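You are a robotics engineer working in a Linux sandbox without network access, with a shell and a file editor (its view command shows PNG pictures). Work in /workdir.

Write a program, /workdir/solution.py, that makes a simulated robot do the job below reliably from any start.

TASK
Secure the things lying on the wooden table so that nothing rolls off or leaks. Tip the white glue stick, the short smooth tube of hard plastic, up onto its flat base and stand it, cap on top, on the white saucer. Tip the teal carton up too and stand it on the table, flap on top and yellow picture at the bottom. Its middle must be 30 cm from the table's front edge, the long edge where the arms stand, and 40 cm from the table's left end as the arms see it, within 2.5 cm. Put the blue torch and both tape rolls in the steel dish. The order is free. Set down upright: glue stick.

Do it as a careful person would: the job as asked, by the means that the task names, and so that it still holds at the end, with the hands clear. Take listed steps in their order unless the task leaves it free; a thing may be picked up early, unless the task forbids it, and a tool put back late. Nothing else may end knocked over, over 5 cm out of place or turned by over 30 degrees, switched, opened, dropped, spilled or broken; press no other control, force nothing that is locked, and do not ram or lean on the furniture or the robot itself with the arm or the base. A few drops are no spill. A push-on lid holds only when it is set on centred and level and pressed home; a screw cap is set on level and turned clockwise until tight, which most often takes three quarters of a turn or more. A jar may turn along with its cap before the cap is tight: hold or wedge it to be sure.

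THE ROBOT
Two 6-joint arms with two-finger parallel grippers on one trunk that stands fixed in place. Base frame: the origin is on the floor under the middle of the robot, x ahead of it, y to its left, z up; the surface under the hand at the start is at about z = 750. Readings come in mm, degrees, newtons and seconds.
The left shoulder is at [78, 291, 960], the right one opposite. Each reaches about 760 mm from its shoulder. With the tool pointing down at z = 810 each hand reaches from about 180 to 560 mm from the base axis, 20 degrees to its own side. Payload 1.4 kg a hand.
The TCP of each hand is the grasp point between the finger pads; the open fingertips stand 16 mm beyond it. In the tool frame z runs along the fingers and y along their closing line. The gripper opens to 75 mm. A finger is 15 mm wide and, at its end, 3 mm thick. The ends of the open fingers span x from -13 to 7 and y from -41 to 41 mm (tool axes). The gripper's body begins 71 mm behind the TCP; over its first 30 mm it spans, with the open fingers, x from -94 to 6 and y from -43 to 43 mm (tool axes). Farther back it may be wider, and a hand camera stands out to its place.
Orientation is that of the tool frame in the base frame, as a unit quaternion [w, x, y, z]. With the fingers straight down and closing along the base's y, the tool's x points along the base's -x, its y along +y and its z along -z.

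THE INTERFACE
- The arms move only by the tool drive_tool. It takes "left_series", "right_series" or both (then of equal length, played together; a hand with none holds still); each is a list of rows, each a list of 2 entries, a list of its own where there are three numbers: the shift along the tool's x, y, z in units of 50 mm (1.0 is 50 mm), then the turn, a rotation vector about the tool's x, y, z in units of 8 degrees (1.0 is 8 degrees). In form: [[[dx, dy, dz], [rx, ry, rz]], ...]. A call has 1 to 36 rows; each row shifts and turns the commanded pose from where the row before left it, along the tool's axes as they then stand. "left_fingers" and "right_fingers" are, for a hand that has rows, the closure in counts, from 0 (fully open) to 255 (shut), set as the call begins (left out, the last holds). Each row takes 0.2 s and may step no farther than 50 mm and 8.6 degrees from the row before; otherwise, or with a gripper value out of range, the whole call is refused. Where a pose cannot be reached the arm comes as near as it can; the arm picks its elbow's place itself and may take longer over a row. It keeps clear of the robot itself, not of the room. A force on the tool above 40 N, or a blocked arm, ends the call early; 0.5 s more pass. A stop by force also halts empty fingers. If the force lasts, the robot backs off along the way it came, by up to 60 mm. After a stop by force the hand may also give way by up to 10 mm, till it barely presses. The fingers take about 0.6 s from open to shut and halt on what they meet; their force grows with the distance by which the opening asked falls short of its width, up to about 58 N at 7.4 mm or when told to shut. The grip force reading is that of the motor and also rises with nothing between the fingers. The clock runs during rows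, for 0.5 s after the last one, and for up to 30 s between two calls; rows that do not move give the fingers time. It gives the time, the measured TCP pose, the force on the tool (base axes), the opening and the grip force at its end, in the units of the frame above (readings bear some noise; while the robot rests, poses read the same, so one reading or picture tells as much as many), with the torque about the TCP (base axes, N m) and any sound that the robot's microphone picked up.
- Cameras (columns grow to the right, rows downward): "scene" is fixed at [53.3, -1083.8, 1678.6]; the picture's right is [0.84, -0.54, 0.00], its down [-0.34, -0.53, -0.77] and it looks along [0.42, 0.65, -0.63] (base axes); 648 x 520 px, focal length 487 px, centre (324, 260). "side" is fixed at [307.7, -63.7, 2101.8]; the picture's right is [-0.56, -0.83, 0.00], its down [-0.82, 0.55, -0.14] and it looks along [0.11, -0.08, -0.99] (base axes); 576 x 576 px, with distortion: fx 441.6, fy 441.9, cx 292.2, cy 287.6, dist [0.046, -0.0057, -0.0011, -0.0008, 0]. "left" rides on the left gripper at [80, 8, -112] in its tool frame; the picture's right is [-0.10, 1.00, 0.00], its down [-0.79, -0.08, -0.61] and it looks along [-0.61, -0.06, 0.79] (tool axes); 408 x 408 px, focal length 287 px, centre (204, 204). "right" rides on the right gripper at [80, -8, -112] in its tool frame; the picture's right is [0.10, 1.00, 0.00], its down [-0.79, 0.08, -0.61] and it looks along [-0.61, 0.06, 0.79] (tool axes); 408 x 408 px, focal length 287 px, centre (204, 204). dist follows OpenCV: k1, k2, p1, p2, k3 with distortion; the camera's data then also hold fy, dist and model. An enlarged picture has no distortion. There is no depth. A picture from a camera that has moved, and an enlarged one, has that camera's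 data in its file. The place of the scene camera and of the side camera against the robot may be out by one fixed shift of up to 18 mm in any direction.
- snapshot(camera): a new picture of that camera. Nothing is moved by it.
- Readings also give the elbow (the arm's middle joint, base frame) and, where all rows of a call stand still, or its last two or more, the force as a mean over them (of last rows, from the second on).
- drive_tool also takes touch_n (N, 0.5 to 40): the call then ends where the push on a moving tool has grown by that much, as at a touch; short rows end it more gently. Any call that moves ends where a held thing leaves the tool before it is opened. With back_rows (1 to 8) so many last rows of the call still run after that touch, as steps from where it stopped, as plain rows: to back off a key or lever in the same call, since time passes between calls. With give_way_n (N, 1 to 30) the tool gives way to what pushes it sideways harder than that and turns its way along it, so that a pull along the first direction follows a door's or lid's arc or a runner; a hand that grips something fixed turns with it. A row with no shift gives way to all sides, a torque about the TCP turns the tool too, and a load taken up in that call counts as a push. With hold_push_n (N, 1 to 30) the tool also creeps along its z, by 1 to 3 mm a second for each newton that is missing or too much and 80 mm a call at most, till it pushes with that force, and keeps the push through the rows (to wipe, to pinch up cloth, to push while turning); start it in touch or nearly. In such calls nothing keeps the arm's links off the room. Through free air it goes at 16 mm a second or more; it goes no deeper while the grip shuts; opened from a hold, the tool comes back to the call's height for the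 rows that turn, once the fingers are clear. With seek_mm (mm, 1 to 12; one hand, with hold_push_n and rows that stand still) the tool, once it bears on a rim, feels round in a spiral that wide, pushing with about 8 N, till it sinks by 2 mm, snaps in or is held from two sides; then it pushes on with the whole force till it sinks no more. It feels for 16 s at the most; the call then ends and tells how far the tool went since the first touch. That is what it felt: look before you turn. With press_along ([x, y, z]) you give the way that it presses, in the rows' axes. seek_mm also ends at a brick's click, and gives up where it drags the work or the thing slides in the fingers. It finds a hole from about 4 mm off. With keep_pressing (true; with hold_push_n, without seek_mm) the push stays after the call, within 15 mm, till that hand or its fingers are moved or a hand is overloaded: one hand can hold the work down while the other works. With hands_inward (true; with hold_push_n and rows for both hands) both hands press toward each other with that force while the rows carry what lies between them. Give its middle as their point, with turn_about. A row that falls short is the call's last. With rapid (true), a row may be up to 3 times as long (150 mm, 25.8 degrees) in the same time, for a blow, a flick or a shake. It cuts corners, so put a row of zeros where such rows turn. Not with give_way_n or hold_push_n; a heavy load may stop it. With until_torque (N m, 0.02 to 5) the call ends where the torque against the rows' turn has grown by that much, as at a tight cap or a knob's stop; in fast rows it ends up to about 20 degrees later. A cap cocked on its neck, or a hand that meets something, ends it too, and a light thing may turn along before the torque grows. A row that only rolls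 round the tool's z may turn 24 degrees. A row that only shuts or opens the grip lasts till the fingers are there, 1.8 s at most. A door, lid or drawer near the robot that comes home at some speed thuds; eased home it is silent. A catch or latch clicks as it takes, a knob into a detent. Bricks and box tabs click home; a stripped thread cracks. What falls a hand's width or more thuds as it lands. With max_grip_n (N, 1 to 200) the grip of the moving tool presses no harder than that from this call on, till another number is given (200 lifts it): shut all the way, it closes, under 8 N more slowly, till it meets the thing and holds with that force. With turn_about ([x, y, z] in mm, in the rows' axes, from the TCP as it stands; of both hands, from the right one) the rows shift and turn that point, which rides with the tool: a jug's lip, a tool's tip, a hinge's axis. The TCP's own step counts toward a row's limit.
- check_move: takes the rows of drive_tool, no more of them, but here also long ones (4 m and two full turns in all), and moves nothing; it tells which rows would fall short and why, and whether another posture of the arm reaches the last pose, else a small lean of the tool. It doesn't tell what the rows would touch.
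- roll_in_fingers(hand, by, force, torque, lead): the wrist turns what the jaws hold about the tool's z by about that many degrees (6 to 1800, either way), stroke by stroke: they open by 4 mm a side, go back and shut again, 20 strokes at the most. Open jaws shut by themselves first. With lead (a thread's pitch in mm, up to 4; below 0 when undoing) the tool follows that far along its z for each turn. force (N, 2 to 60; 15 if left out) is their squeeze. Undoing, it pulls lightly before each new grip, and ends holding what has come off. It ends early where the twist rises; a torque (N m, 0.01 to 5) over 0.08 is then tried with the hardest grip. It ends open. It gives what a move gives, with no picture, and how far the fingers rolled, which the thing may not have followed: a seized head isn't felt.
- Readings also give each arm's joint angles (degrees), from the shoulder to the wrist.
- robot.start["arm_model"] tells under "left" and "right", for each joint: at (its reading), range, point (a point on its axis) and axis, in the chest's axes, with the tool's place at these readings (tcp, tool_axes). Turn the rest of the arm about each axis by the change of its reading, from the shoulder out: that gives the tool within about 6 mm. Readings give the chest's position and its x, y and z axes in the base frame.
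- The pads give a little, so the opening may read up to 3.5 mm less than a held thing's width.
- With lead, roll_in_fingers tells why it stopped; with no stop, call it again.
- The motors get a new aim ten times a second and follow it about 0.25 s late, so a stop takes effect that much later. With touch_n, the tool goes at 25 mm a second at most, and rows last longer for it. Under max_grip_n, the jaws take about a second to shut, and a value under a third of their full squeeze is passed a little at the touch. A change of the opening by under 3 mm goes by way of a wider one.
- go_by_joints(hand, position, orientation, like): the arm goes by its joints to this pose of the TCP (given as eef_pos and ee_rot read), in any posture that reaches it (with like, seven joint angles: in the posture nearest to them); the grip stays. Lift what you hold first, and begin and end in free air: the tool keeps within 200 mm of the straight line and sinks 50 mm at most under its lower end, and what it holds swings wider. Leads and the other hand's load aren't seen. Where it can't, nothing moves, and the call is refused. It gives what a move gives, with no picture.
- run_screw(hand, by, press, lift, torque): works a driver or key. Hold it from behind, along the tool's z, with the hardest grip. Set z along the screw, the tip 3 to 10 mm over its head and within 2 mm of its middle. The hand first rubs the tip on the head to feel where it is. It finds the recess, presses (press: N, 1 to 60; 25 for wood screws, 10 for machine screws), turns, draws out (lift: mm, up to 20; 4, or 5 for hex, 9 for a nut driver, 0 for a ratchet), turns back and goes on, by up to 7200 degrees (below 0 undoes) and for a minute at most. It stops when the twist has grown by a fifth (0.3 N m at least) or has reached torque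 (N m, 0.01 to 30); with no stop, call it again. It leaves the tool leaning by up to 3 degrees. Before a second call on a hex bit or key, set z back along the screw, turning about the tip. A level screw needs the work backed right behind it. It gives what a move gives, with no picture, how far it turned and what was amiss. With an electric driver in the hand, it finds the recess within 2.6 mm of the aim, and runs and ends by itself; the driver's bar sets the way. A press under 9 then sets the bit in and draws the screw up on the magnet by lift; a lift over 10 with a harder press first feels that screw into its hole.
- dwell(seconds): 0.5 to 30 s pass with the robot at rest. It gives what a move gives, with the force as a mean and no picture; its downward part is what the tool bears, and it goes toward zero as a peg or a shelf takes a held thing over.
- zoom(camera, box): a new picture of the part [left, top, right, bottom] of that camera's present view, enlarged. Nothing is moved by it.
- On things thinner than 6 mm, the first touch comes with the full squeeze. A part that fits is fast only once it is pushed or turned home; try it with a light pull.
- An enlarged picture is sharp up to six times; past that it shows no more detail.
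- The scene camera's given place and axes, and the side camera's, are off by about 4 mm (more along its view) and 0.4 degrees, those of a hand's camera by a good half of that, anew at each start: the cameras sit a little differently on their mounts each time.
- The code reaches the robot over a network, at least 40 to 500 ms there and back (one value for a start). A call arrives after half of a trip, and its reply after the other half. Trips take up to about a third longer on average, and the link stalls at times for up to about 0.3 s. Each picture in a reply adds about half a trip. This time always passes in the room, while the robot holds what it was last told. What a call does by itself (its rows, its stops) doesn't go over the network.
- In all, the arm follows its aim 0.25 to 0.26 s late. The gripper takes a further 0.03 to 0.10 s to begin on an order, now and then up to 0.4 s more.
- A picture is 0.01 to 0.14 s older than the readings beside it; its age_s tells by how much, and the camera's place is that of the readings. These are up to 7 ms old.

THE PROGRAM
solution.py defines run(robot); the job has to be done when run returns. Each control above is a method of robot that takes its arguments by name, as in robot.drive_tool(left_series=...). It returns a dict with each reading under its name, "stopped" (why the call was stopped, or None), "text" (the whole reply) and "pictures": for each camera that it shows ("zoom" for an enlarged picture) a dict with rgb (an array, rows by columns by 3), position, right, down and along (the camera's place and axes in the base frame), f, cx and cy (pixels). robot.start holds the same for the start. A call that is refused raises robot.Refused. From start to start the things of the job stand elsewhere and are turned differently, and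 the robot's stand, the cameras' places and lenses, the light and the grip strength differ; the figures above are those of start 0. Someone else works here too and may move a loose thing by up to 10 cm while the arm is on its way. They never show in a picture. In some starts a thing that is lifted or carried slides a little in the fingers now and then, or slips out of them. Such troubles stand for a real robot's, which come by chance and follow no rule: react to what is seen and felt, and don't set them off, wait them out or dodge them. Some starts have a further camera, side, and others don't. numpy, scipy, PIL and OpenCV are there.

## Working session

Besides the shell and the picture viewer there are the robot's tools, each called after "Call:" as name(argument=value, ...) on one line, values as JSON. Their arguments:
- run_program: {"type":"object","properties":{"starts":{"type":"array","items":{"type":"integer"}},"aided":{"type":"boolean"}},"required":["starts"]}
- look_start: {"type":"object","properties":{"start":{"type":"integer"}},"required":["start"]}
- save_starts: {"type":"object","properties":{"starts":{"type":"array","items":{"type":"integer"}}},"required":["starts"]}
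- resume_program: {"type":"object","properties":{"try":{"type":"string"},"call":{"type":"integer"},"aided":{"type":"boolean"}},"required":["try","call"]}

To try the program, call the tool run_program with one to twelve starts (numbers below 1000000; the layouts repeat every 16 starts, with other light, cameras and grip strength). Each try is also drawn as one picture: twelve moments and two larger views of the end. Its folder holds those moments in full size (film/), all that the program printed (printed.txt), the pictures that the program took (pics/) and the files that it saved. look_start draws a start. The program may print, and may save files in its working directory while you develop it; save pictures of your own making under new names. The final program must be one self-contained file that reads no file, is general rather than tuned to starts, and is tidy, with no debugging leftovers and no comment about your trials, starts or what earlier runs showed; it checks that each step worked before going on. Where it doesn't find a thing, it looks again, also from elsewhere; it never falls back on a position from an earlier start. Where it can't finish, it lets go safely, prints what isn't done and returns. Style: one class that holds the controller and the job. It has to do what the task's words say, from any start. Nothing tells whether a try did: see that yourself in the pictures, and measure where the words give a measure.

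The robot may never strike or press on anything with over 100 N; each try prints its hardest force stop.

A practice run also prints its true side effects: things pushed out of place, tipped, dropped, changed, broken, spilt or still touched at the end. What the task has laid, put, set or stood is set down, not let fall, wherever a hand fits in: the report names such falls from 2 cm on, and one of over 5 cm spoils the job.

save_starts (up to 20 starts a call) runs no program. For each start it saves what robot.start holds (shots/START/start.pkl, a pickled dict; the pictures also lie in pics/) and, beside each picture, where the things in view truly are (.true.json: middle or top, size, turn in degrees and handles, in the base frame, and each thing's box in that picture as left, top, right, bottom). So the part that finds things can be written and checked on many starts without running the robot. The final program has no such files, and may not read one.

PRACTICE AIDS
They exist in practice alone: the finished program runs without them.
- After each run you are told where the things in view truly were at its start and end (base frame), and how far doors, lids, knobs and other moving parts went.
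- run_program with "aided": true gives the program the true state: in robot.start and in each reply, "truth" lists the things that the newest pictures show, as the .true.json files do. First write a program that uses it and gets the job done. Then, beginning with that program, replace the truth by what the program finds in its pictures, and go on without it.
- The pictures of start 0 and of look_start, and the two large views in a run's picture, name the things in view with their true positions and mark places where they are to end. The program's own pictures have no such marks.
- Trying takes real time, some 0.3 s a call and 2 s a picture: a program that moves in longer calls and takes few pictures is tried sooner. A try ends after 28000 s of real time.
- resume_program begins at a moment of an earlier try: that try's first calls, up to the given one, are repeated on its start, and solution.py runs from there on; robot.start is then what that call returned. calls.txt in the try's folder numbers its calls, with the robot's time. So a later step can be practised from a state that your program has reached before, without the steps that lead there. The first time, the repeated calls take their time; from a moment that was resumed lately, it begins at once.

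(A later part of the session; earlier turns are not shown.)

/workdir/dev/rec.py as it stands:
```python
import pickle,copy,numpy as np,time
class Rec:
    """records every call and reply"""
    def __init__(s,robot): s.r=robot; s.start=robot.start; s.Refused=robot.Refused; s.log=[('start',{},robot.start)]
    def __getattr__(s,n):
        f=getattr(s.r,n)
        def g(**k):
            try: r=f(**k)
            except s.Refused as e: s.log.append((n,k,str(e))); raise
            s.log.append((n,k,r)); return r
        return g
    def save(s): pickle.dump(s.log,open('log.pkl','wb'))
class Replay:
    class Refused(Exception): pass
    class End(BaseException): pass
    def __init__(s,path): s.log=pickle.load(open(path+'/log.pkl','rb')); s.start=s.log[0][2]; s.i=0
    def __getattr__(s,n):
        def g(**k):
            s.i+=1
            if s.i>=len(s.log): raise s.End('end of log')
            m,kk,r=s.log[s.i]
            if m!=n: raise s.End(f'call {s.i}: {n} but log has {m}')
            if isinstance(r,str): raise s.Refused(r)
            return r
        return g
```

```bash
cd /workdir/dev; cat src/50_things.py
```

```text
    # ---------------------------------------------------------------- finding things

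    @staticmethod
    def ring(power, count=32):
        """Points round a section of half widths 1."""
        angles = np.linspace(0, 2 * np.pi, count, endpoint=False)
        points = np.c_[np.cos(angles), np.sin(angles)]
        return points / (abs(points) ** power).sum(1, keepdims=True) ** (1 / power)

    def model(self, name):
        """A thing that is not yet found, with the corners of its shape and points and normals on its skin."""
        thing = self.Thing(name, **SHAPES[name])
        rings, section = np.array(thing.rings, float), self.ring(thing.power)
        thing.length, thing.half = np.ptp(rings[:, 0]), rings[:, 1:].max(0)
        thing.corners = np.vstack([np.c_[section * ring[1:], np.full(32, ring[0])] for ring in rings])
        section = section[::2]
        outward = np.sign(section) * abs(section) ** (thing.power - 1)
        outward = np.c_[outward / np.linalg.norm(outward, axis=1, keepdims=True), np.zeros(16)]
        skin = [(section * [np.interp(z, rings[:, 0], half) for half in rings.T[1:]], z, outward)
                for z in np.linspace(rings[0, 0], rings[-1, 0], int(thing.length / 11) + 3)]
        skin += [(section * ring[1:] * share, ring[0] + share * way / 5, np.tile(way * Z, (16, 1)))
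                 for ring, way in ((rings[0], -1), (rings[-1], 1)) for share in (0.4, 0.86)]
        thing.skin = np.vstack([np.c_[across, np.full(16, z)] for across, z, _ in skin])
        thing.normals = np.vstack([normals for _, _, normals in skin])
        thing.rests = [self.pose(height * Z, tilt * Y) @ self.pose(turn=spin * Z) for spin, tilt, height in thing.rests]
        return thing

    def silhouette(self, shot, points):
        mask = np.zeros(shot.rgb.shape[:2], np.uint8)
        spots = np.clip(self.project(shot, points[(points - shot.pose[:3, 3]) @ shot.pose[:3, 2] > 10]), -5000, 5000)
        return cv2.fillConvexPoly(mask, cv2.convexHull(np.int32(spots)), 1) if len(spots) else mask

    def colours(self, shot):
        """Masks of the picture's colours, judged against the wood so that the light doesn't matter."""
        if not hasattr(shot, "masks"):
            wood = shot.rgb[self.is_wood(shot.rgb)]
            if len(wood) > 3000 or shot.camera not in self.wood:
                self.wood[shot.camera] = np.median(wood, 0) if len(wood) else np.array([67, 64, 36])
            rgb = (cv2.GaussianBlur(shot.rgb, (0, 0), 0.7) + 0.5) / self.wood[shot.camera]
            red, light, blue = np.log(rgb[..., 0] / rgb[..., 1]), rgb[..., 1], np.log(rgb[..., 2] / rgb[..., 1])
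            warmth = red + 0.22 * blue
            seen = cv2.erode(np.uint8(shot.rgb.any(-1)), np.ones((3, 3))) > 0
            for part in getattr(shot, "hidden", ()):
                seen[cv2.dilate(self.silhouette(shot, part), np.ones((11, 11))) > 0] = False
            masks = {"pink": (warmth > 0.19) & (blue > 0.05), "blue": (warmth < -0.16) & (blue > 0.55 - 0.3 * red)}
            masks["teal"] = (warmth < -0.11) & (blue > 0.14) & ~masks["blue"]
            coloured = masks["pink"] | masks["blue"] | masks["teal"]
            masks["grey"] = (blue > 0.35) & ~coloured
            masks.update(pale=masks["grey"] & (light > 0.55), dark=(blue > 0.26) & (light < 0.75) & ~masks["blue"] & ~masks["pink"],
                         cool=(red < -0.1) & ~masks["grey"], unwood=masks["grey"] | coloured, unteal=~masks["teal"], seen=seen)
            shot.masks = {name: np.float32(mask & seen) for name, mask in masks.items()}
            shot.light = np.float32(np.log(light))
        return shot.masks

    def canvas(self, shot, thing, pose=None):
        """Layers of a picture: the thing's colours, the brightness, where the thing can show, and its telling colour."""
        masks = self.colours(shot)
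        telling, seen = masks[thing.colours[0]], masks["seen"].copy()
        fill = np.max([masks[name] for name in thing.colours], 0)
        if pose is not None:
            for other in self.things:
                if other is thing or other.pose is None or other.hollow:
                    continue
                near, far = (np.linalg.norm((place - shot.pose)[:2, 3]) for place in (other.pose, pose))
                if other.held or near < far - 15:
                    seen[self.silhouette(shot, self.carry(other.pose, other.corners)) > 0] = 0
            if not thing.hollow and self.inside(self.dish, pose[:3, 3], 8):
                # The steel mirrors all but the telling colour, and the dish's wall hides the rest.
                fill = telling = cv2.morphologyEx(telling, cv2.MORPH_CLOSE, np.ones((9, 9)))
                seen *= self.silhouette(shot, self.carry(self.dish.pose, self.dish.corners * [0.92, 0.9, 1]))
        return cv2.merge([fill, shot.light, seen, telling])

    def outline(self, shot, thing, pose, count):
        """Points on the thing's outline as the camera sees it, and the outward direction at each."""
        corners = self.carry(pose, thing.corners)
        spots = self.project(shot, corners)
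        order = cv2.convexHull(np.float32(spots), returnPoints=False)[:, 0]
        order = np.r_[order, order[0]]
        run = np.r_[0, np.cumsum(np.linalg.norm(np.diff(spots[order], axis=0), axis=1))]
        marks = (np.arange(count) + 0.5) / count * run[-1]
        index = np.searchsorted(run, marks) - 1
        first, edge = corners[order[index]], np.diff(corners[order], axis=0)[index]
        points = first + edge * ((marks - run[index]) / np.diff(run)[index])[:, None]
        outward = np.cross(edge, points - shot.pose[:3, 3])
        outward *= np.sign((outward * (points - corners.mean(0))).sum(1, keepdims=True))
        return points, outward / np.linalg.norm(outward, axis=1, keepdims=True)

    def matches(self, shot, canvas, thing, pose, shifts, gap, count=48):
        """How well outline and colour bands match the picture, from 0 to 1, for the pose under each shift."""
        def under(image, points):
            return self.sample(image, self.project(shot, shifts[:, None] + points))

        points, outward = self.outline(shot, thing, pose, count)
        depth = gap * np.resize([1, 0.4], count)[:, None] * outward
        inner, outer = under(canvas, points - depth), under(canvas, points + depth)
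        filled = np.maximum(inner[..., 0], (points - pose[:3, 3]) @ pose[:3, 2] < thing.yellow)
        edge = np.max([1 - outer[..., 0], inner[..., 3] - outer[..., 3],
                       0.5 * np.minimum(1, abs(inner[..., 1] - outer[..., 1]) / 0.3)], 0)
        match = (filled * edge * outer[..., 2]).sum(1) / np.maximum(outer[..., 2].sum(1), 0.45 * count)
        toward = (shot.pose[:3, 3] - pose[:3, 3]) @ pose[:3, :3]
        for low, high, colour, share in thing.bands:
            band = (thing.skin[:, 2] > low) & (thing.skin[:, 2] < high)
            facing = thing.normals[band] @ toward / np.linalg.norm(toward)
            if facing.max() < 0.04:
                continue
            points = self.carry(pose, thing.skin[band][facing >= 0.7 * facing.max()])
            seen = under(canvas, points)[..., 2]
            found = (under(shot.masks[colour], points) * seen).sum(1)
            match *= 0.4 + 0.6 * np.minimum(1, (found + 1) / (share * seen.sum(1) + 1))
        return match

    def contrasts(self, shot, canvas, thing, pose, shifts, gap, count=48):
        """How much of the outline runs along a step in brightness, whatever the colours, under each shift."""
        points, outward = self.outline(shot, thing, pose, count)
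        onward = np.cross(outward, points - shot.pose[:3, 3])
        onward /= np.linalg.norm(onward, axis=1, keepdims=True)
        inner, outer, behind, ahead = (self.sample(canvas, self.project(shot, shifts[:, None] + points + 0.5 * gap * way))
                                       for way in (-outward, outward, -onward, onward))
        across, along = abs(inner - outer)[..., 1], abs(behind - ahead)[..., 1]
        seen = inner[..., 2] * outer[..., 2]
        steps = 1.4 * inner[..., 0] * (across - along) / (across + along + 0.02)
        return (seen * steps).sum(1) / np.maximum(seen.sum(1), 0.6 * count)

    def refine(self, shot, thing, pose):
        """The best match near a resting pose; white on white is told by its edges alone."""
        canvas = self.canvas(shot, thing, pose)
        measure = self.contrasts if self.on_saucer(thing, pose) else self.matches
        grid = np.array(list(product(range(-3, 4), range(-3, 4), [0])))
        reach = np.linalg.norm(thing.corners @ pose[:2, :3].T, axis=1).max()
        turns = [0] if thing.power == 2 and abs(pose[2, 2]) > 0.95 else range(-3, 4)
        for step in (3, 1.5, 0.7):
            trials = np.outer(turns, Z) * np.degrees(step / reach)
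            found = np.array([measure(shot, canvas, thing, self.nudge(pose, np.r_[0, 0, 0, turn]),
                                      grid * step, 1 + 1.2 * step, 96) for turn in trials])
            weights = np.exp((found - found.max()) / 0.012)
            pose = self.nudge(pose, np.r_[weights.sum(0) @ grid * step, weights.sum(1) @ trials] / weights.sum())
        return pose, measure(shot, canvas, thing, pose, np.zeros((1, 3)), 3.5, 96)[0]

    def seam(self, shot, pose):
        """How clearly the seam of the glue stick's cap shows on the side of z; below zero if on the other."""
        toward = (shot.pose[:3, 3] - pose[:3, 3]) @ pose[:3, :3]
        around = np.arctan2(toward[1], toward[0]) + np.radians(np.arange(-40, 41, 10))
        along = np.arange(-24, 24.1, 0.25)
        points = 10 * np.c_[np.cos(around), np.sin(around), 0 * around][:, None] + along[:, None] * Z
        light = self.sample(np.log(shot.rgb.sum(-1) + 1), self.project(shot, self.carry(pose, points)))
        # The seam runs all round, unlike the print.
        dip = np.percentile(np.minimum(np.roll(light, 8, 1), np.roll(light, -8, 1)) - light, 25, axis=0)
        ahead, behind = (dip[abs(along - seam) < 4.5].max(initial=0) for seam in (14.8, -14.8))
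        return ahead - behind

    def drift(self, thing, pose):
        """How far the thing's farthest corner would have to go to this pose."""
        return np.linalg.norm(self.carry(pose, thing.corners) - self.carry(thing.pose, thing.corners), axis=1).max()

    def inside(self, vessel, points, margin=0.0):
        """Which points are over the dish or saucer, at least a margin in from its rim."""
        if vessel.pose is None:
            return np.zeros(points.shape[:-1], bool)
        local = (points - vessel.pose[:3, 3]) @ vessel.pose[:3, :2]
        return (abs(local / (vessel.half - margin)) ** vessel.power).sum(-1) < 1

    def on_saucer(self, thing, pose):
        return thing is self.stick and pose is not None and self.inside(self.saucer, pose[:3, 3])

    def floor(self, points):
        """The height of what a thing would rest on there."""
        return TABLE + sum(vessel.hollow[-1][2] * self.inside(vessel, points, 8) for vessel in (self.dish, self.saucer))

    def on_table(self, points):
        """How far points are in from the table's front edge and left end, whichever is less."""
        return (((points - self.corner[:3, 3]) @ self.corner[:3, :2]) * [1, -1]).min(-1)

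    def search(self, shot, thing, allowed):
        """The best match of a thing that rests anywhere in the picture where it is allowed: pose and match."""
        canvas, size = self.canvas(shot, thing), max(thing.length, 2 * thing.half.max())
        pitch = np.clip(thing.half.min() / 2.5, 4, 9)
        shape = (int(MAP[2] / pitch), int(MAP[3] / pitch))
        places = np.concatenate([np.moveaxis(np.indices(shape), 0, -1) * pitch + MAP[:2], np.full(shape + (1,), TABLE)], -1)
        places[..., 2] = TABLE if thing.hollow else self.floor(places)
        free = (self.on_table(places) > -10) & allowed(places)
        best = (None, 0.0)
        for rest in thing.rests:
            middle = TABLE + self.carry(rest, thing.corners)[:, 2].mean()
            telling, filled = (self.from_above(shot, np.ascontiguousarray(layer), MAP[:2], shape, pitch, middle)
                               for layer in (shot.masks[thing.colours[0]], canvas[..., 0]))
            wide, narrow = int(size / 2 / pitch) | 1, int(2 * thing.half.min() / pitch) | 1
            seeds = places[free & (cv2.blur(telling, (wide, wide)) > 0.1) & (cv2.blur(filled, (narrow, narrow)) > 0.35)]
            cells = np.floor(seeds[:, :2] / (0.2 * np.linalg.norm(shot.pose[:3, 3] - seeds[:1]) + 30)) @ [1000, 1]
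            upright = abs(rest[2, 2]) > 0.9
            span = 1 if upright and thing.power == 2 else 360 if len(thing.bands) > 1 and not upright else 180
            found, tried = [], []
            for cell in np.unique(cells):
                group = seeds[cells == cell]
                for heading in np.arange(0, span, np.degrees(2.6 * pitch / size)):
                    pose = self.pose(group.mean(0), heading * Z) @ rest
                    fits = self.matches(shot, canvas, thing, pose, group - group.mean(0), 1.4 * pitch, 40)
                    found.append((fits.max(), self.pose(group[fits.argmax()], heading * Z) @ rest))
            for fit, pose in sorted(found, key=lambda item: -item[0]):
                if len(tried) < 4 and fit > 0.15 and all(abs(pose - other)[:3, 3].max() > 15
                                                         or abs(pose - other)[:3, :3].max() > 0.5 for other in tried):
                    tried.append(pose)
                    best = max(best, self.confirm(shot, thing, pose, new=True), key=lambda item: item[1])
        return best

    def confirm(self, shot, thing, pose, new=False):
        """Refine a resting thing's pose; a newly found tube counts as the glue stick only with the seam of a cap."""
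        pose, match = self.refine(shot, thing, pose)
        if thing is not self.stick:
            return pose, match
        seam = self.seam(shot, pose)
        if seam < (0 if new else -0.05):
            pose = pose @ self.pose(turn=180 * X)
        return pose, match * (min(0.4 + abs(seam) / 0.05, 1) if new else 1)

    def search_saucer(self, shots):
        """The glue stick's best match, standing or lying on the saucer, with pictures from several sides."""
        stick, middle = self.stick, self.saucer.pose[:3, 3]
        shifts = np.array([(x, y, 0) for x, y in product(range(-57, 58, 3), repeat=2) if np.hypot(x, y) < 58])
        radii, _, rises = np.array(self.saucer.hollow[::-1]).T
        trials = [(self.pose(middle + rises[0] * Z) @ stick.rests[1], shifts[np.linalg.norm(shifts, axis=1) < 26])]
        for heading in range(0, 180, 6):
            poses = self.pose(middle, heading * Z) @ self.pose(turn=np.arange(74, 107, 4)[:, None] * Y)
            axes = self.carry(poses, np.outer(np.linspace(-40, 40, 11), Z)) - middle
            under = np.interp(np.linalg.norm((shifts[:, None, None] + axes)[..., :2], axis=-1), radii, rises, right=0)
            rise = (under - axes[..., 2]).max(-1) + stick.half[0]
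            # In each place it lies at the tilt that brings its middle lowest.
            trials += [(pose, (shifts + rise[:, [k]] * Z)[rise.argmin(1) == k]) for k, pose in enumerate(poses)]
        canvases = [self.canvas(shot, stick, trials[0][0]) for shot in shots]
        best = (None, 0.0)
        for pose, shifts in (trial for trial in trials if len(trial[1])):
            fits = np.mean([self.contrasts(shot, canvas, stick, pose, shifts, 5) for shot, canvas in zip(shots, canvases)], 0)
            best = max(best, (self.pose(shifts[fits.argmax()]) @ pose, fits.max()), key=lambda item: item[1])
        pose, match = best
        if match and sum(self.seam(shot, pose) for shot in shots) < -0.1:
            pose = pose @ self.pose(turn=180 * X)
        return pose, match

    def find_corner(self, shot):
        """The table top's front left corner, as a pose with x along the left end and y along the front edge."""
        masks = self.colours(shot)
        wood = self.from_above(shot, masks["seen"] - masks["unwood"], MAP[:2], MAP[2:]) > 0.5
        wood = cv2.morphologyEx(np.uint8(wood), cv2.MORPH_OPEN, np.ones((9, 9)))
        labels, sizes = cv2.connectedComponentsWithStats(wood)[1:3]
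        top = labels == 1 + sizes[1:, cv2.CC_STAT_AREA].argmax()
        seen = self.from_above(shot, masks["seen"], MAP[:2], MAP[2:]) > 0.5
        edges = []
        for axis, cells in enumerate((np.c_[top.argmax(0), np.arange(MAP[3])][top.any(0)],
                                      np.c_[np.arange(MAP[2]), MAP[3] - 1 - top[:, ::-1].argmax(1)][top.any(1)])):
            outward = np.array([(-1, 0), (0, 1)][axis])
            cells = cells[seen[tuple(np.clip(cells + 6 * outward, 0, np.array(MAP[2:]) - 1).T)]]
            if len(cells) < 100:
                raise self.Trouble("the table's edges aren't seen")
            points, eye = cells + MAP[:2] - 2 * outward, shot.pose[:3, 3]
            if (eye[:2] - np.median(points, 0)) @ outward > 0:
                # From this side the outline is the lower edge of the board.
                points = points + (points - eye[:2]) * TABLE_THICKNESS / (eye[2] - TABLE)
            edges.append(points)
        front, left = edges
        line = least_squares(lambda line: front[:, 0] - line[0] - line[1] * front[:, 1],
                             [np.median(front[:, 0]), 0], loss="cauchy").x
        frame = self.pose([line[0], 0, TABLE], -np.degrees(np.arctan(line[1])) * Z)
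        self.corner = frame @ self.pose(np.median((left - frame[:2, 3]) @ frame[:2, 1]) * Y)

    def map_clutter(self, shot, lost):
        """How high everything else on the table can be at most, from what it hides of the wood."""
        other = self.colours(shot)["unwood"].copy()
        for thing in self.things:
            if thing.pose is not None and thing not in lost:
                corners = self.carry(thing.pose, thing.corners)
                other[cv2.dilate(self.silhouette(shot, np.r_[corners, corners * [1, 1, 0] + TABLE * Z] if thing.hollow
                                                 else corners), np.ones((15, 15))) > 0] = 0
        shape = (MAP[2] // 2, MAP[3] // 2)
        places = np.concatenate([np.moveaxis(np.indices(shape), 0, -1) * 2.0 + MAP[:2], np.zeros(shape + (1,))], -1)
        solid = np.uint8((self.on_table(places) > 6) & (self.from_above(shot, other, MAP[:2], shape, 2, TABLE) > 0.5))
        solid = cv2.morphologyEx(solid, cv2.MORPH_OPEN, np.ones((4, 4))) > 0
        self.clutter = np.zeros(shape, np.float32)
        for height in TABLE + np.arange(8, 160, 8):
            self.clutter[solid] = height
            solid &= self.from_above(shot, other, MAP[:2], shape, 2, height) > 0.5
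```

```bash
cd /workdir/dev; cat src/60_plan.py
```

```text
    # ---------------------------------------------------------------- planning

    @staticmethod
    def finger_points(opening, way):
        """Points on one finger, from its tip back to its root."""
        return np.array([(x, way * (opening / 2 + y), z) for z in (16, 8, 0, -12, -26, -42, -58)
                         for x in (np.interp(z, [-58, 0, 16], [-38, -13, -4]), 7)
                         for y in (0, np.interp(z, [-58, 0, 16], [28, 6, 3]))])

    def hand_points(self, opening):
        """Points on the fingers, their slides, the gripper's body and the camera, in the tool frame."""
        slides = product((-90, -64, -16), np.outer([-1, 1], [opening / 2, opening / 2 + 28]).ravel(), [-58])
        body = product((-94, -69, -44, -19, 6), (-43, -22, 0, 22, 43), [-69])
        neck = [(-76, 0, -120), (-44, -32, -120), (-44, 32, -120), (20, 0, -113), (50, 0, -113)]
        camera = product((77, 99), (-19, 19), (-109, -131))
        return np.vstack([self.finger_points(opening, -1), self.finger_points(opening, 1), *slides, *body, *neck, *camera])

    def heights(self, without=None):
        """The height of everything on the table, widened by each of the gaps."""
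        top = cv2.resize(self.clutter, MAP[:1:-1], interpolation=cv2.INTER_NEAREST)
        for thing in self.things:
            if thing.pose is None or thing is without:
                continue
            corners = self.carry(thing.pose, thing.corners)
            slabs = [(corners[at:at + 64], corners[at:at + 64, 2].max()) for at in range(0, len(corners) - 32, 32)]
            if thing is self.torch:
                switch = self.carry(thing.pose, SWITCH)
                slabs.append((switch, switch[:, 2].max()))
            if thing.hollow:
                rings = np.vstack([np.linspace(*pair, 9) for pair in zip(thing.hollow, thing.hollow[1:])])
                slabs = [(self.carry(thing.pose, np.c_[self.ring(thing.power) * ring[:2], np.zeros(32)]), TABLE + ring[2])
                         for ring in rings]
            layer = np.zeros_like(top)
            for points, height in slabs:
                cv2.fillConvexPoly(layer, cv2.convexHull(np.int32(np.round(points[:, 1::-1] - MAP[1::-1]))), height)
            top = np.maximum(top, layer)
        layers = []
        for step in np.diff(GAPS, prepend=0):
            top = cv2.dilate(top, cv2.getStructuringElement(cv2.MORPH_ELLIPSE, (2 * step + 1,) * 2))
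            layers.append(top)
        return cv2.merge(layers)

    def gaps(self, heights, points):
        """How far points are from the things on the table, as far as the gaps tell it."""
        return np.minimum(np.float32(GAPS), points[..., 2:] - self.on_map(heights, points)).max(-1)

    def room(self, side, joints, points, heights, sink=0.0):
        """The least distance of these points of the hand, and of the wrist, from things, table and the robot's body."""
        def cloud(tool, links):
            wrist = links[:, 2:, None] + 42 * np.array([X, -X, Y, -Y, -Z, -0.71 * (X + Z)])
            return np.float32(np.concatenate([self.carry(tool, points), wrist.reshape(len(joints), -1, 3)], 1))

        def off_body(at):
            shoulder = np.hypot(at[..., 0] - SHOULDER[0], at[..., 1] - SHOULDER[1] * SIDES[side]) - SHOULDER_RADIUS
            return np.minimum(np.maximum(at[..., 0] - STAND_FRONT, at[..., 2] - STAND_TOP),
                              np.maximum(shoulder, at[..., 2] - SHOULDER[2] - SHOULDER_RADIUS))

        world = cloud(self.tool_at(side, joints), self.links(side, joints))
        # The robot also keeps a margin from itself, and goes by its readings for that.
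        body = np.minimum(off_body(world) - 6, off_body(cloud(*self.forward(side, joints))) - 10)
        world[..., 2] -= sink
        # The fingertips may come close to the table, since that is how they reach round a thing.
        table = world[..., 2] - TABLE - 2
        table[:, :len(points)] += 10 * ((points[:, 2] > -30) & (abs(points[:, 0]) < 30))
        return np.min([self.gaps(heights, world), body, table], (0, 2))

    def fitness(self, side, tools, away, opening, heights, ample):
        """How well an arm can work at each pose and leave it along the way given: 1 is good, 0 is barely."""
        shape = tools.shape[:-2]
        stops = [self.joints_for(side, poses.reshape(-1, 4, 4)) for poses in (tools, self.pose(away) @ tools)]
        score = np.minimum((np.minimum(stops[0][1], stops[1][1]) - 2) / 7, 1.2)
        points = self.hand_points(opening)
        for joints, _ in stops:
            left = np.flatnonzero(score > 0)
            for part in np.array_split(left, len(left) // 4000 + 1) if len(left) else ():
                score[part] = np.minimum(score[part], self.room(side, joints[part], points, heights) / ample)
        return score.reshape(shape)

    def way_out(self, thing, poses, tools):
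        """The hand comes to and leaves a low thing from above, and a tall one along the fingers."""
        tall = np.ptp(self.carry(poses, thing.corners[::4])[..., 2], axis=-1) > 65
        return np.where(tall[..., None], -55 * tools[..., :3, 2], LIFT * Z)

    def grasps(self, thing):
        """Ways to grip the thing as it rests, in its own frame, with the width gripped and a liking for each."""
        spin, tilt, grip = np.array(list(product(np.arange(0, 360, thing.repeat), np.arange(-180, 180, 5),
                                                 range(len(thing.grips))))).T
        local = (self.pose(np.take(thing.grips, grip)[:, None] * Z, spin[:, None] * Z)
                 @ self.pose(turn=tilt[:, None] * X) @ self.pose(turn=-90 * Z))
        tools = thing.pose @ local
        lean = np.degrees(np.arccos(np.clip(-tools[:, 2, 2], -1, 1)))
        corners = self.carry(thing.pose, thing.corners)[:, 2]
        lowest = self.carry(tools, self.finger_points(0, 1))[..., 2].min(1)
        underside = np.maximum(corners.min(), tools[:, 2, 3] - thing.half.max())
        tools[:, 2, 3] += np.maximum(underside + thing.lowest - lowest, 0)
        local = np.linalg.inv(thing.pose) @ tools
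        skin = self.carry(np.linalg.inv(local), thing.skin)
        behind = ((skin[..., 0] > -100) & (skin[..., 0] < 14) & (skin[..., 2] < -58)).any(1)
        at_camera = np.linalg.norm(skin - [88, 0, -120], axis=-1).min(1) < 32
        steepest = 80 if np.ptp(corners) > 65 else 26 if thing in self.rolls else 46
        keep = (abs(tools[:, 2, 1]) < 0.06) & (lean < steepest) & ~behind & ~at_camera
        near = abs(thing.skin[:, 2] - thing.grips[0]) < 12
        widths = np.ptp(skin[:, near, 1], axis=1)
        return local[keep], widths[keep], (-0.08 * grip - 0.15 * (lean / 40) ** 2)[keep]

    def carton_goal(self):
        return self.carry(self.corner, np.array([[CARTON_FROM_FRONT, -CARTON_FROM_LEFT, 0]]))[0]

    def resting(self, thing):
        """The thing's pose with its place and heading taken out."""
        return min(thing.rests, key=lambda rest: abs(rest[2, :3] - thing.pose[2, :3]).sum())

    def goals(self, thing, heights):
        """Poses in which the thing may end, and what each is worth."""
        headings = self.pose(turn=np.arange(0, 360, 10)[:, None] * Z)
        if thing is self.carton or thing is self.stick:
            middle = self.carton_goal() if thing is self.carton else self.saucer.pose[:3, 3] + 5 * Z
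            shifts = np.r_[[[0, 0, 0]], np.c_[9 * self.ring(2, 6), np.zeros(6)]]
            poses = (self.pose(middle + shifts + thing.length / 2 * Z)[:, None] @ headings).reshape(-1, 4, 4)
            free = self.gaps(heights, self.carry(poses, thing.skin) + 12 * Z).min(1)
            return poses, np.minimum(free / 8, 1.2) - 0.03 * np.linalg.norm(poses[:, :2, 3] - middle[:2], axis=1)
        # The torch lies along one side of the dish and the rolls along the other, a finger apart.
        if thing is self.torch:
            slots = np.array(list(product((-4, 0, 4), (-14, -12, -9, -5, 0, 5, 9, 12, 14), [0])))
            worth = 1.3 - 0.06 * (14 - abs(slots[:, 1]))
            headings = self.pose(turn=np.array([-6, 0, 6, 174, 180, 186])[:, None] * Z)
        else:
            slots = np.array(list(product((-52, -42, -35, -29, -24, -12, 0, 12, 24, 29, 35, 42, 52),
                                          (-27, -24, -21, -17, -9, 0, 9, 17, 21, 24, 27), [0])))
            worth = 1.3 - 0.025 * abs(abs(slots[:, 0]) - 29) - 0.015 * abs(abs(slots[:, 1]) - 23)
            headings = headings[::2]
        others = [other for other in self.rolls if other is not thing and self.is_done(other)]
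        if others and not self.is_done(self.torch):
            lane = (others[0].pose - self.dish.pose)[:3, 3] @ self.dish.pose[:3, 1]
            worth = worth - 0.5 * ((slots[:, 1] * lane < 0) != (thing is self.torch))
        poses = self.dish.pose @ self.pose(slots + 4 * Z)[:, None] @ headings @ self.resting(thing)
        # A thing that grazes the dish's wall or a neighbour still slides into place.
        skin = self.carry(poses, thing.skin - 3 * thing.normals)
        skin[..., 2] -= 2.5
        rise, near = np.moveaxis(np.maximum(self.on_map(heights, skin)[..., :2] - skin[..., 2:], 0).max(2), -1, 0)
        poses[..., 2, 3] += rise
        worth = worth[:, None] - 0.035 * rise - 0.008 * near
        best = np.argsort(-worth.max(1))[:10]
        return poses[best].reshape(-1, 4, 4), worth[best].ravel()

    def stopovers(self, thing, heights):
        """Free poses on the table where the thing can be laid down to be gripped anew."""
        spots = np.array(list(product(range(70, 400, 30), range(-690, -60, 30), [0])))
        headings = self.pose(turn=np.arange(0, 360, 15)[:, None] * Z)
        rest = thing.rests[0] if thing.pose[2, 2] < -0.9 else self.resting(thing)
        poses = (self.corner @ self.pose(spots)[:, None] @ headings @ rest).reshape(-1, 4, 4)
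        skin = self.carry(poses, thing.skin[::3])
        skin[..., 2] = TABLE
        elsewhere = np.linalg.norm((poses - thing.pose)[:, :3, 3], axis=1) > 40
        return poses[elsewhere & (self.gaps(heights, skin).min(1) >= GAPS[-1]) & (self.on_table(skin).min(1) > 45)]

    def openings(self, width, in_dish=False):
        return min(width + (8 if in_dish else 20), OPENING)

    def vessel_for(self, thing):
        return self.saucer if thing is self.stick else self.dish if thing in (self.torch, *self.rolls) else None

    def plan(self, thing):
        """The thing's next move: to its goal or, where no one grip serves well, to a stopover."""
        if thing.pose is None or (self.vessel_for(thing) or thing).pose is None:
            return None
        heights = self.heights(thing)
        grasps, widths, liking = self.grasps(thing)
        goals, worth = self.goals(thing, heights)
        if not len(grasps):
            return None

        def rate(side, poses, chosen, in_dish=False):
            tools = poses[:, None] @ grasps[chosen]
            return self.fitness(side, tools, self.way_out(thing, poses[:, None], tools),
                                self.openings(widths.max(), in_dish) - 2 * in_dish, heights, 4 if in_dish else 8)

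        def best_of(values, count):
            return np.argsort(-values)[:max(1, min(count, (values > 0).sum()))]

        everything, moves, picks, ends = np.arange(len(grasps)), [], {}, {}
        for side in SIDES:
            picks[side] = rate(side, thing.pose[None], everything)[0]
            for tried, failed in thing.failures:
                change = abs(thing.pose @ grasps - failed)[:, :3] / [0.2, 0.2, 0.2, 20]
                picks[side] -= 0.35 * (tried == side) * (change.max((1, 2)) < 1)
            ends[side] = np.minimum(rate(side, goals, everything, self.vessel_for(thing) is self.dish), 1.2)
            ends[side] = np.minimum(ends[side], worth[:, None]) + 0.1 * np.minimum(ends[side], worth[:, None].max())
            least = np.minimum(picks[side], ends[side])
            values = np.where(least > 0, least + liking + 0.1 * (picks[side] + worth[:, None]), -9)
            goal, grasp = np.unravel_index(values.argmax(), values.shape)
            moves.append((values.max(), side, grasp, goals[goal], True))
        if max(move[0] for move in moves) < 0.75 and thing.stopovers < 4:
            spots = self.stopovers(thing, heights)
            onward = np.full(len(spots), -9.0)
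            for side in SIDES:
                end = ends[side].max(0)
                chosen = best_of(np.where(end > 0, end + liking, 0), 20)
                least = np.minimum(rate(side, spots, chosen), end[chosen])
                onward = np.maximum(onward, np.where(least > 0, least + liking[chosen], -9).max(1))
            spots, onward = spots[onward > -9], onward[onward > -9]
            for side in SIDES if len(spots) else ():
                chosen = best_of(np.where(picks[side] > 0, picks[side] + liking, 0), 20)
                least = np.minimum(rate(side, spots, chosen), picks[side][chosen])
                change = spots - thing.pose
                values = (np.minimum(np.where(least > 0, least + liking[chosen], -9), onward[:, None] + 0.2)
                          + (0.3 * onward - 0.0004 * np.linalg.norm(change[:, :3, 3], axis=1)
                             - 0.02 * np.linalg.norm(change[:, :3, :3], axis=(1, 2)))[:, None] - 0.6)
                spot, grasp = np.unravel_index(values.argmax(), values.shape)
                moves.append((values.max(), side, chosen[grasp], spots[spot], False))
        value, side, grasp, goal, final = max(moves, key=lambda move: move[0])
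        if value < -3:
            return None
        return SimpleNamespace(thing=thing, side=side, grasp=grasps[grasp], width=widths[grasp], heights=heights,
                               origin=thing.pose, goal=goal, final=final, value=value)

    def is_done(self, thing):
        if thing.pose is None:
            return False
        middle, upright = thing.pose[:3, 3], thing.pose[2, 2] > 0.98
        if thing is self.carton:
            return upright and np.linalg.norm((middle - self.carton_goal())[:2]) < 18
        if thing is self.stick:
            return upright and self.inside(self.saucer, middle, 35)
        return self.inside(self.dish, middle, 14)
```

```bash
cd /workdir/dev; cat src/70_job.py
```

```text
    # ---------------------------------------------------------------- keeping track of the things

    def hide_robot(self, shot):
        """Mark the parts of a picture that the robot may hide."""
        shot.hidden = []
        ball = 55 * np.array([step / np.linalg.norm(step) for step in product((-1, 0, 1), repeat=3) if any(step)])
        for side in [shot.camera] if shot.camera in SIDES else SIDES:
            opening = self.reading[side + "_width"]
            parts = [self.finger_points(opening, way) for way in (-1, 1)]
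            if side == shot.camera:
                parts.append(np.array(list(product((-94, -6), (-70, 70), (-58, -71)))))
                shot.hidden.append(np.array(list(product((0, STAND_FRONT), range(-400, 401, 25), (TABLE, STAND_TOP)))))
            else:
                links = self.links(side, self.joints(side))
                shot.hidden += [np.r_[start + ball, end + ball] for start, end in zip(np.r_[links[:1] - 90 * Z, links], links)]
                points = self.hand_points(opening)
                parts.append(np.r_[points[points[:, 2] < -50], ball - [HAND_OFFSET, 0, HAND]])
            shot.hidden += [self.carry(self.tool(side), part) for part in parts]
        return shot

    def look(self, side):
        """A hand's whole picture, which also refines its arm's calibration."""
        shot = self.picture(side)
        self.learn_from(SimpleNamespace(**vars(shot)))
        self.place_camera(shot)
        return self.hide_robot(shot)

    def close_up(self, camera, thing, reach=150):
        """An enlarged picture of what is within a reach of a thing."""
        whole, place = self.view(camera), thing.pose[:3, 3] + 25 * Z
        middle, half = self.project(whole, place), whole.f * reach / np.linalg.norm(place - whole.pose[:3, 3])
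        return self.hide_robot(self.picture(camera, np.r_[middle - half, middle + half]))

    def look_at(self, place, unlike=None):
        """A hand's picture of a place on the table: from above if it can be, or else from far off an earlier one."""
        heights = self.heights()
        views = np.array([self.looking_down([*place, TABLE + 50], lean, heading) @ self.pose([20, 0, -distance])
                          for distance, lean, heading in product((130, 90), (0, 20, 35), (0, -40, 40))])
        fits = {}
        for side in SIDES:
            fits[side] = np.minimum(self.fitness(side, views, 10 * Z, OPENING, heights, 12), 1)
            fits[side] -= 1e-4 * np.linalg.norm(self.tool(side)[:2, 3] - place)
            if unlike:
                apart = np.linalg.norm((views @ self.mount(side) - unlike.pose)[:, :3, 3], axis=1)
                fits[side] += 0.003 * apart * (fits[side] > 0.4)
        side = max(SIDES, key=lambda side: fits[side].max())
        if fits[side].max() < 0.35:
            raise self.Trouble("no hand gets over the place to be looked at")
        self.go_over(side, views[fits[side].argmax()], heights)
        return self.look(side)

    def share_seen(self, shot, thing):
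        """How much of the place where the thing is believed to be shows in the picture."""
        outline = self.outline(shot, thing, thing.pose, 48)[0]
        return self.sample(self.canvas(shot, thing, thing.pose), self.project(shot, outline))[:, 2].mean()

    def recheck(self, shot, thing):
        """A thing's pose and match from a hand's picture or else the scene camera's; no match if the robot hides it."""
        if self.share_seen(shot, thing) < 0.4:
            shot = self.close_up("scene", thing)
        if self.share_seen(shot, thing) < 0.4:
            return thing.pose, None
        return self.confirm(shot, thing, thing.pose)

    def note(self, thing, pose):
        """Take down a thing's pose; what lies in the dish goes along with it."""
        if thing is self.dish and thing.pose is not None:
            pose = pose @ self.pose(turn=180 * Z * (pose[:3, 0] @ thing.pose[:3, 0] < 0))
            for content in list(filter(self.is_done, (self.torch, *self.rolls))):
                content.pose = pose @ np.linalg.inv(thing.pose) @ content.pose
        thing.pose = pose

    def find(self, shot, thing):
        """Look for a thing where it was and then anywhere in the picture; returns whether it is found."""
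        twins = [roll.pose[:3, 3] for roll in self.rolls
                 if thing in self.rolls and roll is not thing and roll.pose is not None]
        # The dish's wall hides what lies in it from afar, so that is only looked for outside.
        afar = shot.camera not in SIDES
        stowed = afar and self.vessel_for(thing) is self.dish and self.is_done(thing)

        def allowed(points):
            free = ~(stowed & self.inside(self.dish, points, -10))
            free &= ~((thing is self.stick) & self.inside(self.saucer, points))
            for twin in twins:
                free = free & (np.linalg.norm((points - twin)[..., :2], axis=-1) > 28)
            return free

        pose, match = None, 0.0
        if not (thing.pose is None or stowed or self.on_saucer(thing, thing.pose)):
            pose, match = self.confirm(shot, thing, thing.pose)
        if match < SURE:
            other, better = self.search(shot, thing, allowed)
            if better > max(match + 0.1, thing.least, SURE * stowed):
                pose, match = other, better
        # A pose that is known from close by is better than one from afar.
        if match >= SEEN and not (afar and thing.pose is not None and self.drift(thing, pose) < 13):
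            self.note(thing, pose)
        return match >= SEEN or stowed

    def look_over(self):
        """Bring every thing's pose up to date from above; what isn't seen there is sought with the hands."""
        for side in SIDES:
            self.park(side)
        overview = self.hide_robot(self.survey())
        order = self.things[:2] + sorted(self.things[2:], key=self.is_done)
        lost = [thing for thing in order if not self.find(overview, thing)]
        self.map_clutter(overview, lost)
        for thing in lost:
            if not self.seek(thing) and thing.pose is not None:
                thing.lose(thing.pose)
        self.map_clutter(overview, [])

    def inspect_saucer(self):
        """See from three sides whether the glue stick stands or lies on the saucer; returns whether it is there."""
        shots = [self.close_up("scene", self.saucer, 100)]
        for _ in range(2):
            side = self.look_at(self.saucer.pose[:2, 3], shots[-1] if shots[1:] else None).camera
            shots.append(self.close_up(side, self.saucer, 100))
        pose, match = self.search_saucer(shots)
        if match >= SEEN:
            self.stick.pose = pose
        return match >= SEEN

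    def seek(self, thing):
        """Look for a thing with the hands' cameras, first over the place where it was; returns whether it is seen."""
        last = thing.lost_at if thing.pose is None else thing.pose
        places = [pose[:2, 3] for pose in (last, self.dish.pose) if pose is not None]
        places += [(self.corner[0, 3] + x, y) for x in (70, 220) for y in (220, 70, -80, -230)]
        if thing is self.stick and last is not None and self.inside(self.saucer, last[:3, 3], -60):
            with suppress(self.Trouble):
                if self.inspect_saucer():
                    return True
        for place in places if thing.hunts < 2 else ():
            with suppress(self.Trouble):
                if self.find(self.look_at(place), thing):
                    return True
        thing.hunts += 1
        return False

    # ---------------------------------------------------------------- moving one thing

    def go_over(self, side, tool, heights, load=None):
        """Bring one hand to a pose in free air, with the other out of its way."""
        for other in SIDES.keys() - {side}:
            self.park(other)
        self.travel(side, self.joints_for(side, tool)[0], heights, load)

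    def holds(self, move):
        return abs(self.reading[move.side + "_width"] + 1.5 - move.width) < 6

    def pick(self, move):
        """Check from close by that the thing is still there, then grip and lift it."""
        side, thing = move.side, move.thing
        away = self.way_out(thing, thing.pose, thing.pose @ move.grasp)
        self.set_fingers(side, OPENING)
        self.go_over(side, self.pose(away) @ thing.pose @ move.grasp, self.heights())
        shot = self.look(side)
        pose, match = self.recheck(shot, thing)
        if match is not None and (match < SEEN or self.drift(thing, pose) > 17):
            self.find(shot, thing)
            raise self.Trouble(f"the {thing.name} isn't where it was")
        thing.pose = move.origin = pose
        tool = pose @ move.grasp
        self.set_fingers(side, self.openings(move.width, self.inside(self.dish, pose[:3, 3])))
        left = self.close_in(side, tool, away / np.linalg.norm(away), 44, 0)
        if (self.settle(side, tool) if left is None else left) > 6:
            raise self.Trouble(f"the fingers don't get round the {thing.name}")
        self.set_fingers(side, 0, thing.squeeze)
        if not self.holds(move):
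            raise self.Trouble(f"the fingers missed the {thing.name}")
        thing.held, self.bias[side] = True, np.zeros(6)
        self.straight(side, self.pose(LIFT * Z) @ tool)
        self.settle(side, self.pose(LIFT * Z) @ tool, 4)

    def bring(self, move, goal):
        """Carry the held thing over a pose."""
        load = self.carry(np.linalg.inv(move.grasp), move.thing.skin[::2])
        self.go_over(move.side, self.pose(LIFT * Z) @ goal @ move.grasp, move.heights, load)
        if not self.holds(move):
            raise self.Trouble(f"the {move.thing.name} slipped")
        move.thing.pose = self.tool(move.side) @ np.linalg.inv(move.grasp)

    def shift_of(self, vessel, shot):
        """Look whether the dish or saucer under the held thing is still there; returns a small shift to follow."""
        pose, match = self.recheck(shot, vessel)
        if match is None:
            return np.zeros(3)
        if match < 0.8 * SEEN or self.drift(vessel, pose) > 16:
            raise self.Trouble(f"the {vessel.name} isn't where it was")
        return 0.6 * (pose - vessel.pose)[:3, 3] * (match > SURE)

    def set_down(self, move, goal, leeway=np.inf):
        """Lower the held thing until it bears on something, at most a leeway above the goal, and let go of it."""
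        side, thing = move.side, move.thing
        in_dish = self.inside(self.dish, goal[:3, 3])
        left = self.close_in(side, goal @ move.grasp, Z, 42 if in_dish else 28, -20)
        if left is None or left > leeway or not self.holds(move):
            raise self.Trouble(f"the {thing.name} doesn't come to rest where it should")
        self.bias[side] = np.zeros(6)
        self.straight(side, self.tool(side))
        self.set_fingers(side, self.openings(move.width, in_dish))
        thing.held, thing.pose = False, goal.copy()
        thing.pose[2, 3] = self.floor(goal[:3, 3]) + self.resting(thing)[2, 3]
        tool = self.tool(side)
        self.straight(side, self.pose(self.way_out(thing, goal, tool)) @ tool)
        self.set_fingers(side, OPENING)

    def inspect_dish(self):
        """See from close by how the things have come to rest in the dish."""
        shot = self.look_at(self.dish.pose[:2, 3])
        if self.find(shot, self.dish):
            for thing in list(filter(self.is_done, (self.torch, *self.rolls))):
                if not self.find(shot, thing):
                    thing.lose(thing.pose)

    def make(self, move):
        """Carry out a planned move."""
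        thing, goal = move.thing, move.goal
        vessel = self.vessel_for(thing) if move.final else None
        self.pick(move)
        self.bring(move, goal)
        shot = self.look(move.side)
        if vessel:
            goal = self.pose(self.shift_of(vessel, shot)) @ goal
        self.set_down(move, goal, 18 if vessel is self.dish else 14)
        thing.stopovers += not move.final
        if vessel is self.dish:
            self.inspect_dish()

    def recover(self, move):
        """After a trouble, put what is still held back or else down where it is, and get the hand up and open."""
        side, thing = move.side, move.thing
        thing.failures.append((side, move.origin @ move.grasp))
        self.bias[side] = np.zeros(6)
        for back in (True, True, False):
            with suppress(self.Trouble):
                if thing.held and self.holds(move):
                    pose = self.tool(side) @ np.linalg.inv(move.grasp)
                    height = self.carry(pose, thing.corners)[:, 2].min() - TABLE
                    if back:
                        self.straight(side, self.pose(max(LIFT - height, 10) * Z) @ self.tool(side))
                        self.bring(move, move.origin)
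                    self.set_down(move, move.origin if back else self.pose(-height * Z) @ pose)
                    return
        if thing.held:
            thing.lose(self.tool(side))
        with suppress(self.Trouble):
            self.set_fingers(side, self.reading[side + "_width"] + 14)
            tool = self.tool(side)
            if tool[2, 3] < (move.origin @ move.grasp)[2, 3] + LIFT - 10:
                self.straight(side, self.pose(self.way_out(thing, move.origin, tool)) @ tool)
            self.set_fingers(side, OPENING)

    # ---------------------------------------------------------------- the job

    def get_ready(self):
        for side in SIDES:
            self.jump(side, READY)
            self.follow(side, PARKED)
        self.overview = self.hide_robot(self.survey())
        self.calibrate()
        self.find_corner(self.overview)

    def undone(self):
        return [thing for thing in (self.torch, *self.rolls, self.carton, self.stick) if not self.is_done(thing)]

    def next_move(self):
        """The first good move in the order of the job, in which the things that can topple come last."""
        moves = []
        for move in filter(None, map(self.plan, self.undone())):
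            moves.append(move)
            if move.value > 0.55:
                break
        return max(moves, key=lambda move: move.value, default=None)

    def work(self):
        try:
            self.get_ready()
            for count in range(MOST_MOVES + 1):
                move = None
                try:
                    self.look_over()
                    move = self.next_move() if count < MOST_MOVES else None
                    if move is None:
                        break
                    self.make(move)
                except self.Trouble as trouble:
                    print(f"Trouble: {trouble}.")
                    if move:
                        self.recover(move)
            for side in SIDES:
                self.park(side)
        except self.Trouble as trouble:
            print(f"Giving up: {trouble}.")
        undone = ", ".join(thing.name for thing in self.undone())
        print(f"Not done: {undone}." if undone else "All is done.")


def run(robot):
    TableJob(robot).work()
```

```bash
cd /workdir/dev; cat dbg.py; echo ------; cat dbgf.py; echo ------; cat st.py; echo ------; cat m.py; echo -----; cat t49.py; ls ../runs/ | tail -30
```

```text
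from rec import Rec
from dbgcls import make_debug
def run(robot):
    import traceback
    R=Rec(robot); j=make_debug(TableJob,globals())(R)
    try: j.work()
    except Exception: print(traceback.format_exc()[-900:])
    finally: R.save(); j.finish()
------
from rec import Rec
from dbgcls import make_debug
def run(robot):
    import traceback
    D=make_debug(TableJob,globals())
    rng=np.random.default_rng(int(abs(robot.start['left_eef_pos'][0])*10))
    class F(D):
        def undone(s): return [t for t in (s.carton,s.stick) if not s.is_done(t)]
        def heldpic(s,*a): pass
        def set_down(s,move,goal,leeway=np.inf):
            t=move.thing
            if move.final and leeway<99 and t is s.stick and getattr(t,'faulted',0)<2:
                t.faulted=getattr(t,'faulted',0)+1; y=(goal@move.grasp)[:3,1]
                G=[s.nudge(goal,np.r_[*rng.uniform(-6,6,2),1,y*w*rng.uniform(17,21)]) for w in rng.permutation([-1,1])]
                ok=s.fitness(move.side,np.array(G)@move.grasp,20*Z,40,move.heights,8); g=G[int(ok[0]<0.3)]
                s.log('FAULT',t.name,ok,show=True)
                super().set_down(move,g,30); t.pose=goal
            else: super().set_down(move,goal,leeway)
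    R=Rec(robot); j=F(R)
    try: j.work()
    except Exception: print(traceback.format_exc()[-900:])
    finally: R.save(); j.finish()
------
import sys; sys.path.insert(0,'/workdir/dev')
from core import *
import pickle,glob,time
from viz import draw
from mont import mont
np.set_printoptions(precision=1,suppress=True,linewidth=200)
def states(run,start):
    return {s['n']:s for s in pickle.load(open(f'/workdir/runs/{run:03d}_start{start}/states.pkl','rb'))}
_st=pickle.load(open('/workdir/shots/0/start.pkl','rb'))
def at(s):
    j=TableJob(SimpleNamespace(start=_st))
    for t,p in zip(j.things,s['poses']): t.pose=p
    j.corner=s['corner']; j.wood=dict(s['wood']); sh=SimpleNamespace(**vars(s['shot'])); sh.rgb=np.float32(sh.rgb); return j,sh
def maskpic(j,sh):
    m=j.colours(sh); c=np.zeros(sh.rgb.shape,np.uint8); c[m['seen']>0]=(0,60,80)
    for k,v in (('grey',(128,128,128)),('dark',(70,70,70)),('pale',(255,255,255)),('blue',(255,0,0)),('teal',(200,200,0)),('pink',(150,100,255))): c[m[k]>0]=v
    return c
def crop(j,sh,im,p,r=90,size=300):
    c=np.int32(j.project(sh,p)); im=cv2.copyMakeBorder(im,r,r,r,r,0); c=np.clip(c,0,sh.size)
    return cv2.resize(im[c[1]:c[1]+2*r,c[0]:c[0]+2*r],(size,size),interpolation=cv2.INTER_CUBIC)
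------
import sys,glob,cv2; sys.path.insert(0,'/workdir/dev')
from mont import mont
import numpy as np
r,s=sys.argv[1].split(':')
d=f'/workdir/runs/{int(r):03d}_start{s}'
fs=sorted(glob.glob(d+'/d*.jpg'))
if len(sys.argv)>2: fs=[f for f in fs if str(int(f.split('/')[-1][1:].split('_')[0])) in sys.argv[2:]]
else: fs=[f for f in fs if 'scene' not in f]
ims=[cv2.imread(f) for f in fs]
for i,f in zip(ims,fs): cv2.putText(i,f.split('/')[-1][1:].split('_')[0],(4,36),0,.6,(255,255,255),2)
n=len(ims); cols=min(n,8 if n>24 else 6 if n>12 else 4 if n>4 else 2); sz=min(1900//cols,900 if n<3 else 470)
cv2.imwrite('/workdir/pics/t.png',mont(ims,cols,(sz,sz)))
-----
from t48 import *
np.set_printoptions(precision=2)
ims=[]
for s,n,V,T in sets(15,(3,4,6,7,8,9)):
    j,_=at(V[0]); shots=[at(v)[1] for v in V]; j.tap=[]; t0=time.time(); j.stick.pose=None
    p,m=j.search_saucer(shots)
    g=T.get('glue stick'); on=g and np.linalg.norm(np.array(g['centre'][:2])-T['saucer']['top'][:2])<60
    up=j.tap[0][1]; ly=max(x[1] for x in j.tap[1:])
    out=f'{s}:{n} up {up:.2f} ly {ly:.2f} '
    if on:
        a,b=np.radians([g.get('tilt',0),g['yaw']-90]); z=np.array([np.sin(a)*np.cos(b),np.sin(a)*np.sin(b),np.cos(a)])
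        c=np.array(g['centre'])+4.3*z+(j.saucer.pose[:3,3]-T['saucer']['top'])*[1,1,0]
        R=[j.confirm(sh,j.stick,p) for sh in shots]
        out+=f"tilt {g.get('tilt')} err {(p[:3,3]-c).round()} ang {np.degrees(np.arccos(abs(p[:3,2]@z))):.0f} ref "+' '.join(f"{(q[:2,3]-c[:2]).round()} {m:.2f} s{np.sign(j.cap_first(sh,q)[0][:3,2]@z)*j.cap_first(sh,q)[1]:.2f}" for sh,(q,m) in zip(shots,R))
    else: out+='EMPTY '+str(np.array([j.confirm(sh,j.stick,p)[1] for sh in shots]))
    print(out,'%.1fs'%(time.time()-t0))
010_start19
011_start20
011_start21
011_start22
011_start23
011_start24
011_start25
012_start26
012_start27
012_start28
012_start29
012_start30
012_start31
013_start5
014_start0
014_start1
014_start3
014_start4
015_start3
015_start4
015_start6
015_start7
015_start8
015_start9
016_start1
016_start10
016_start13
016_start15
016_start2
016_start4
```

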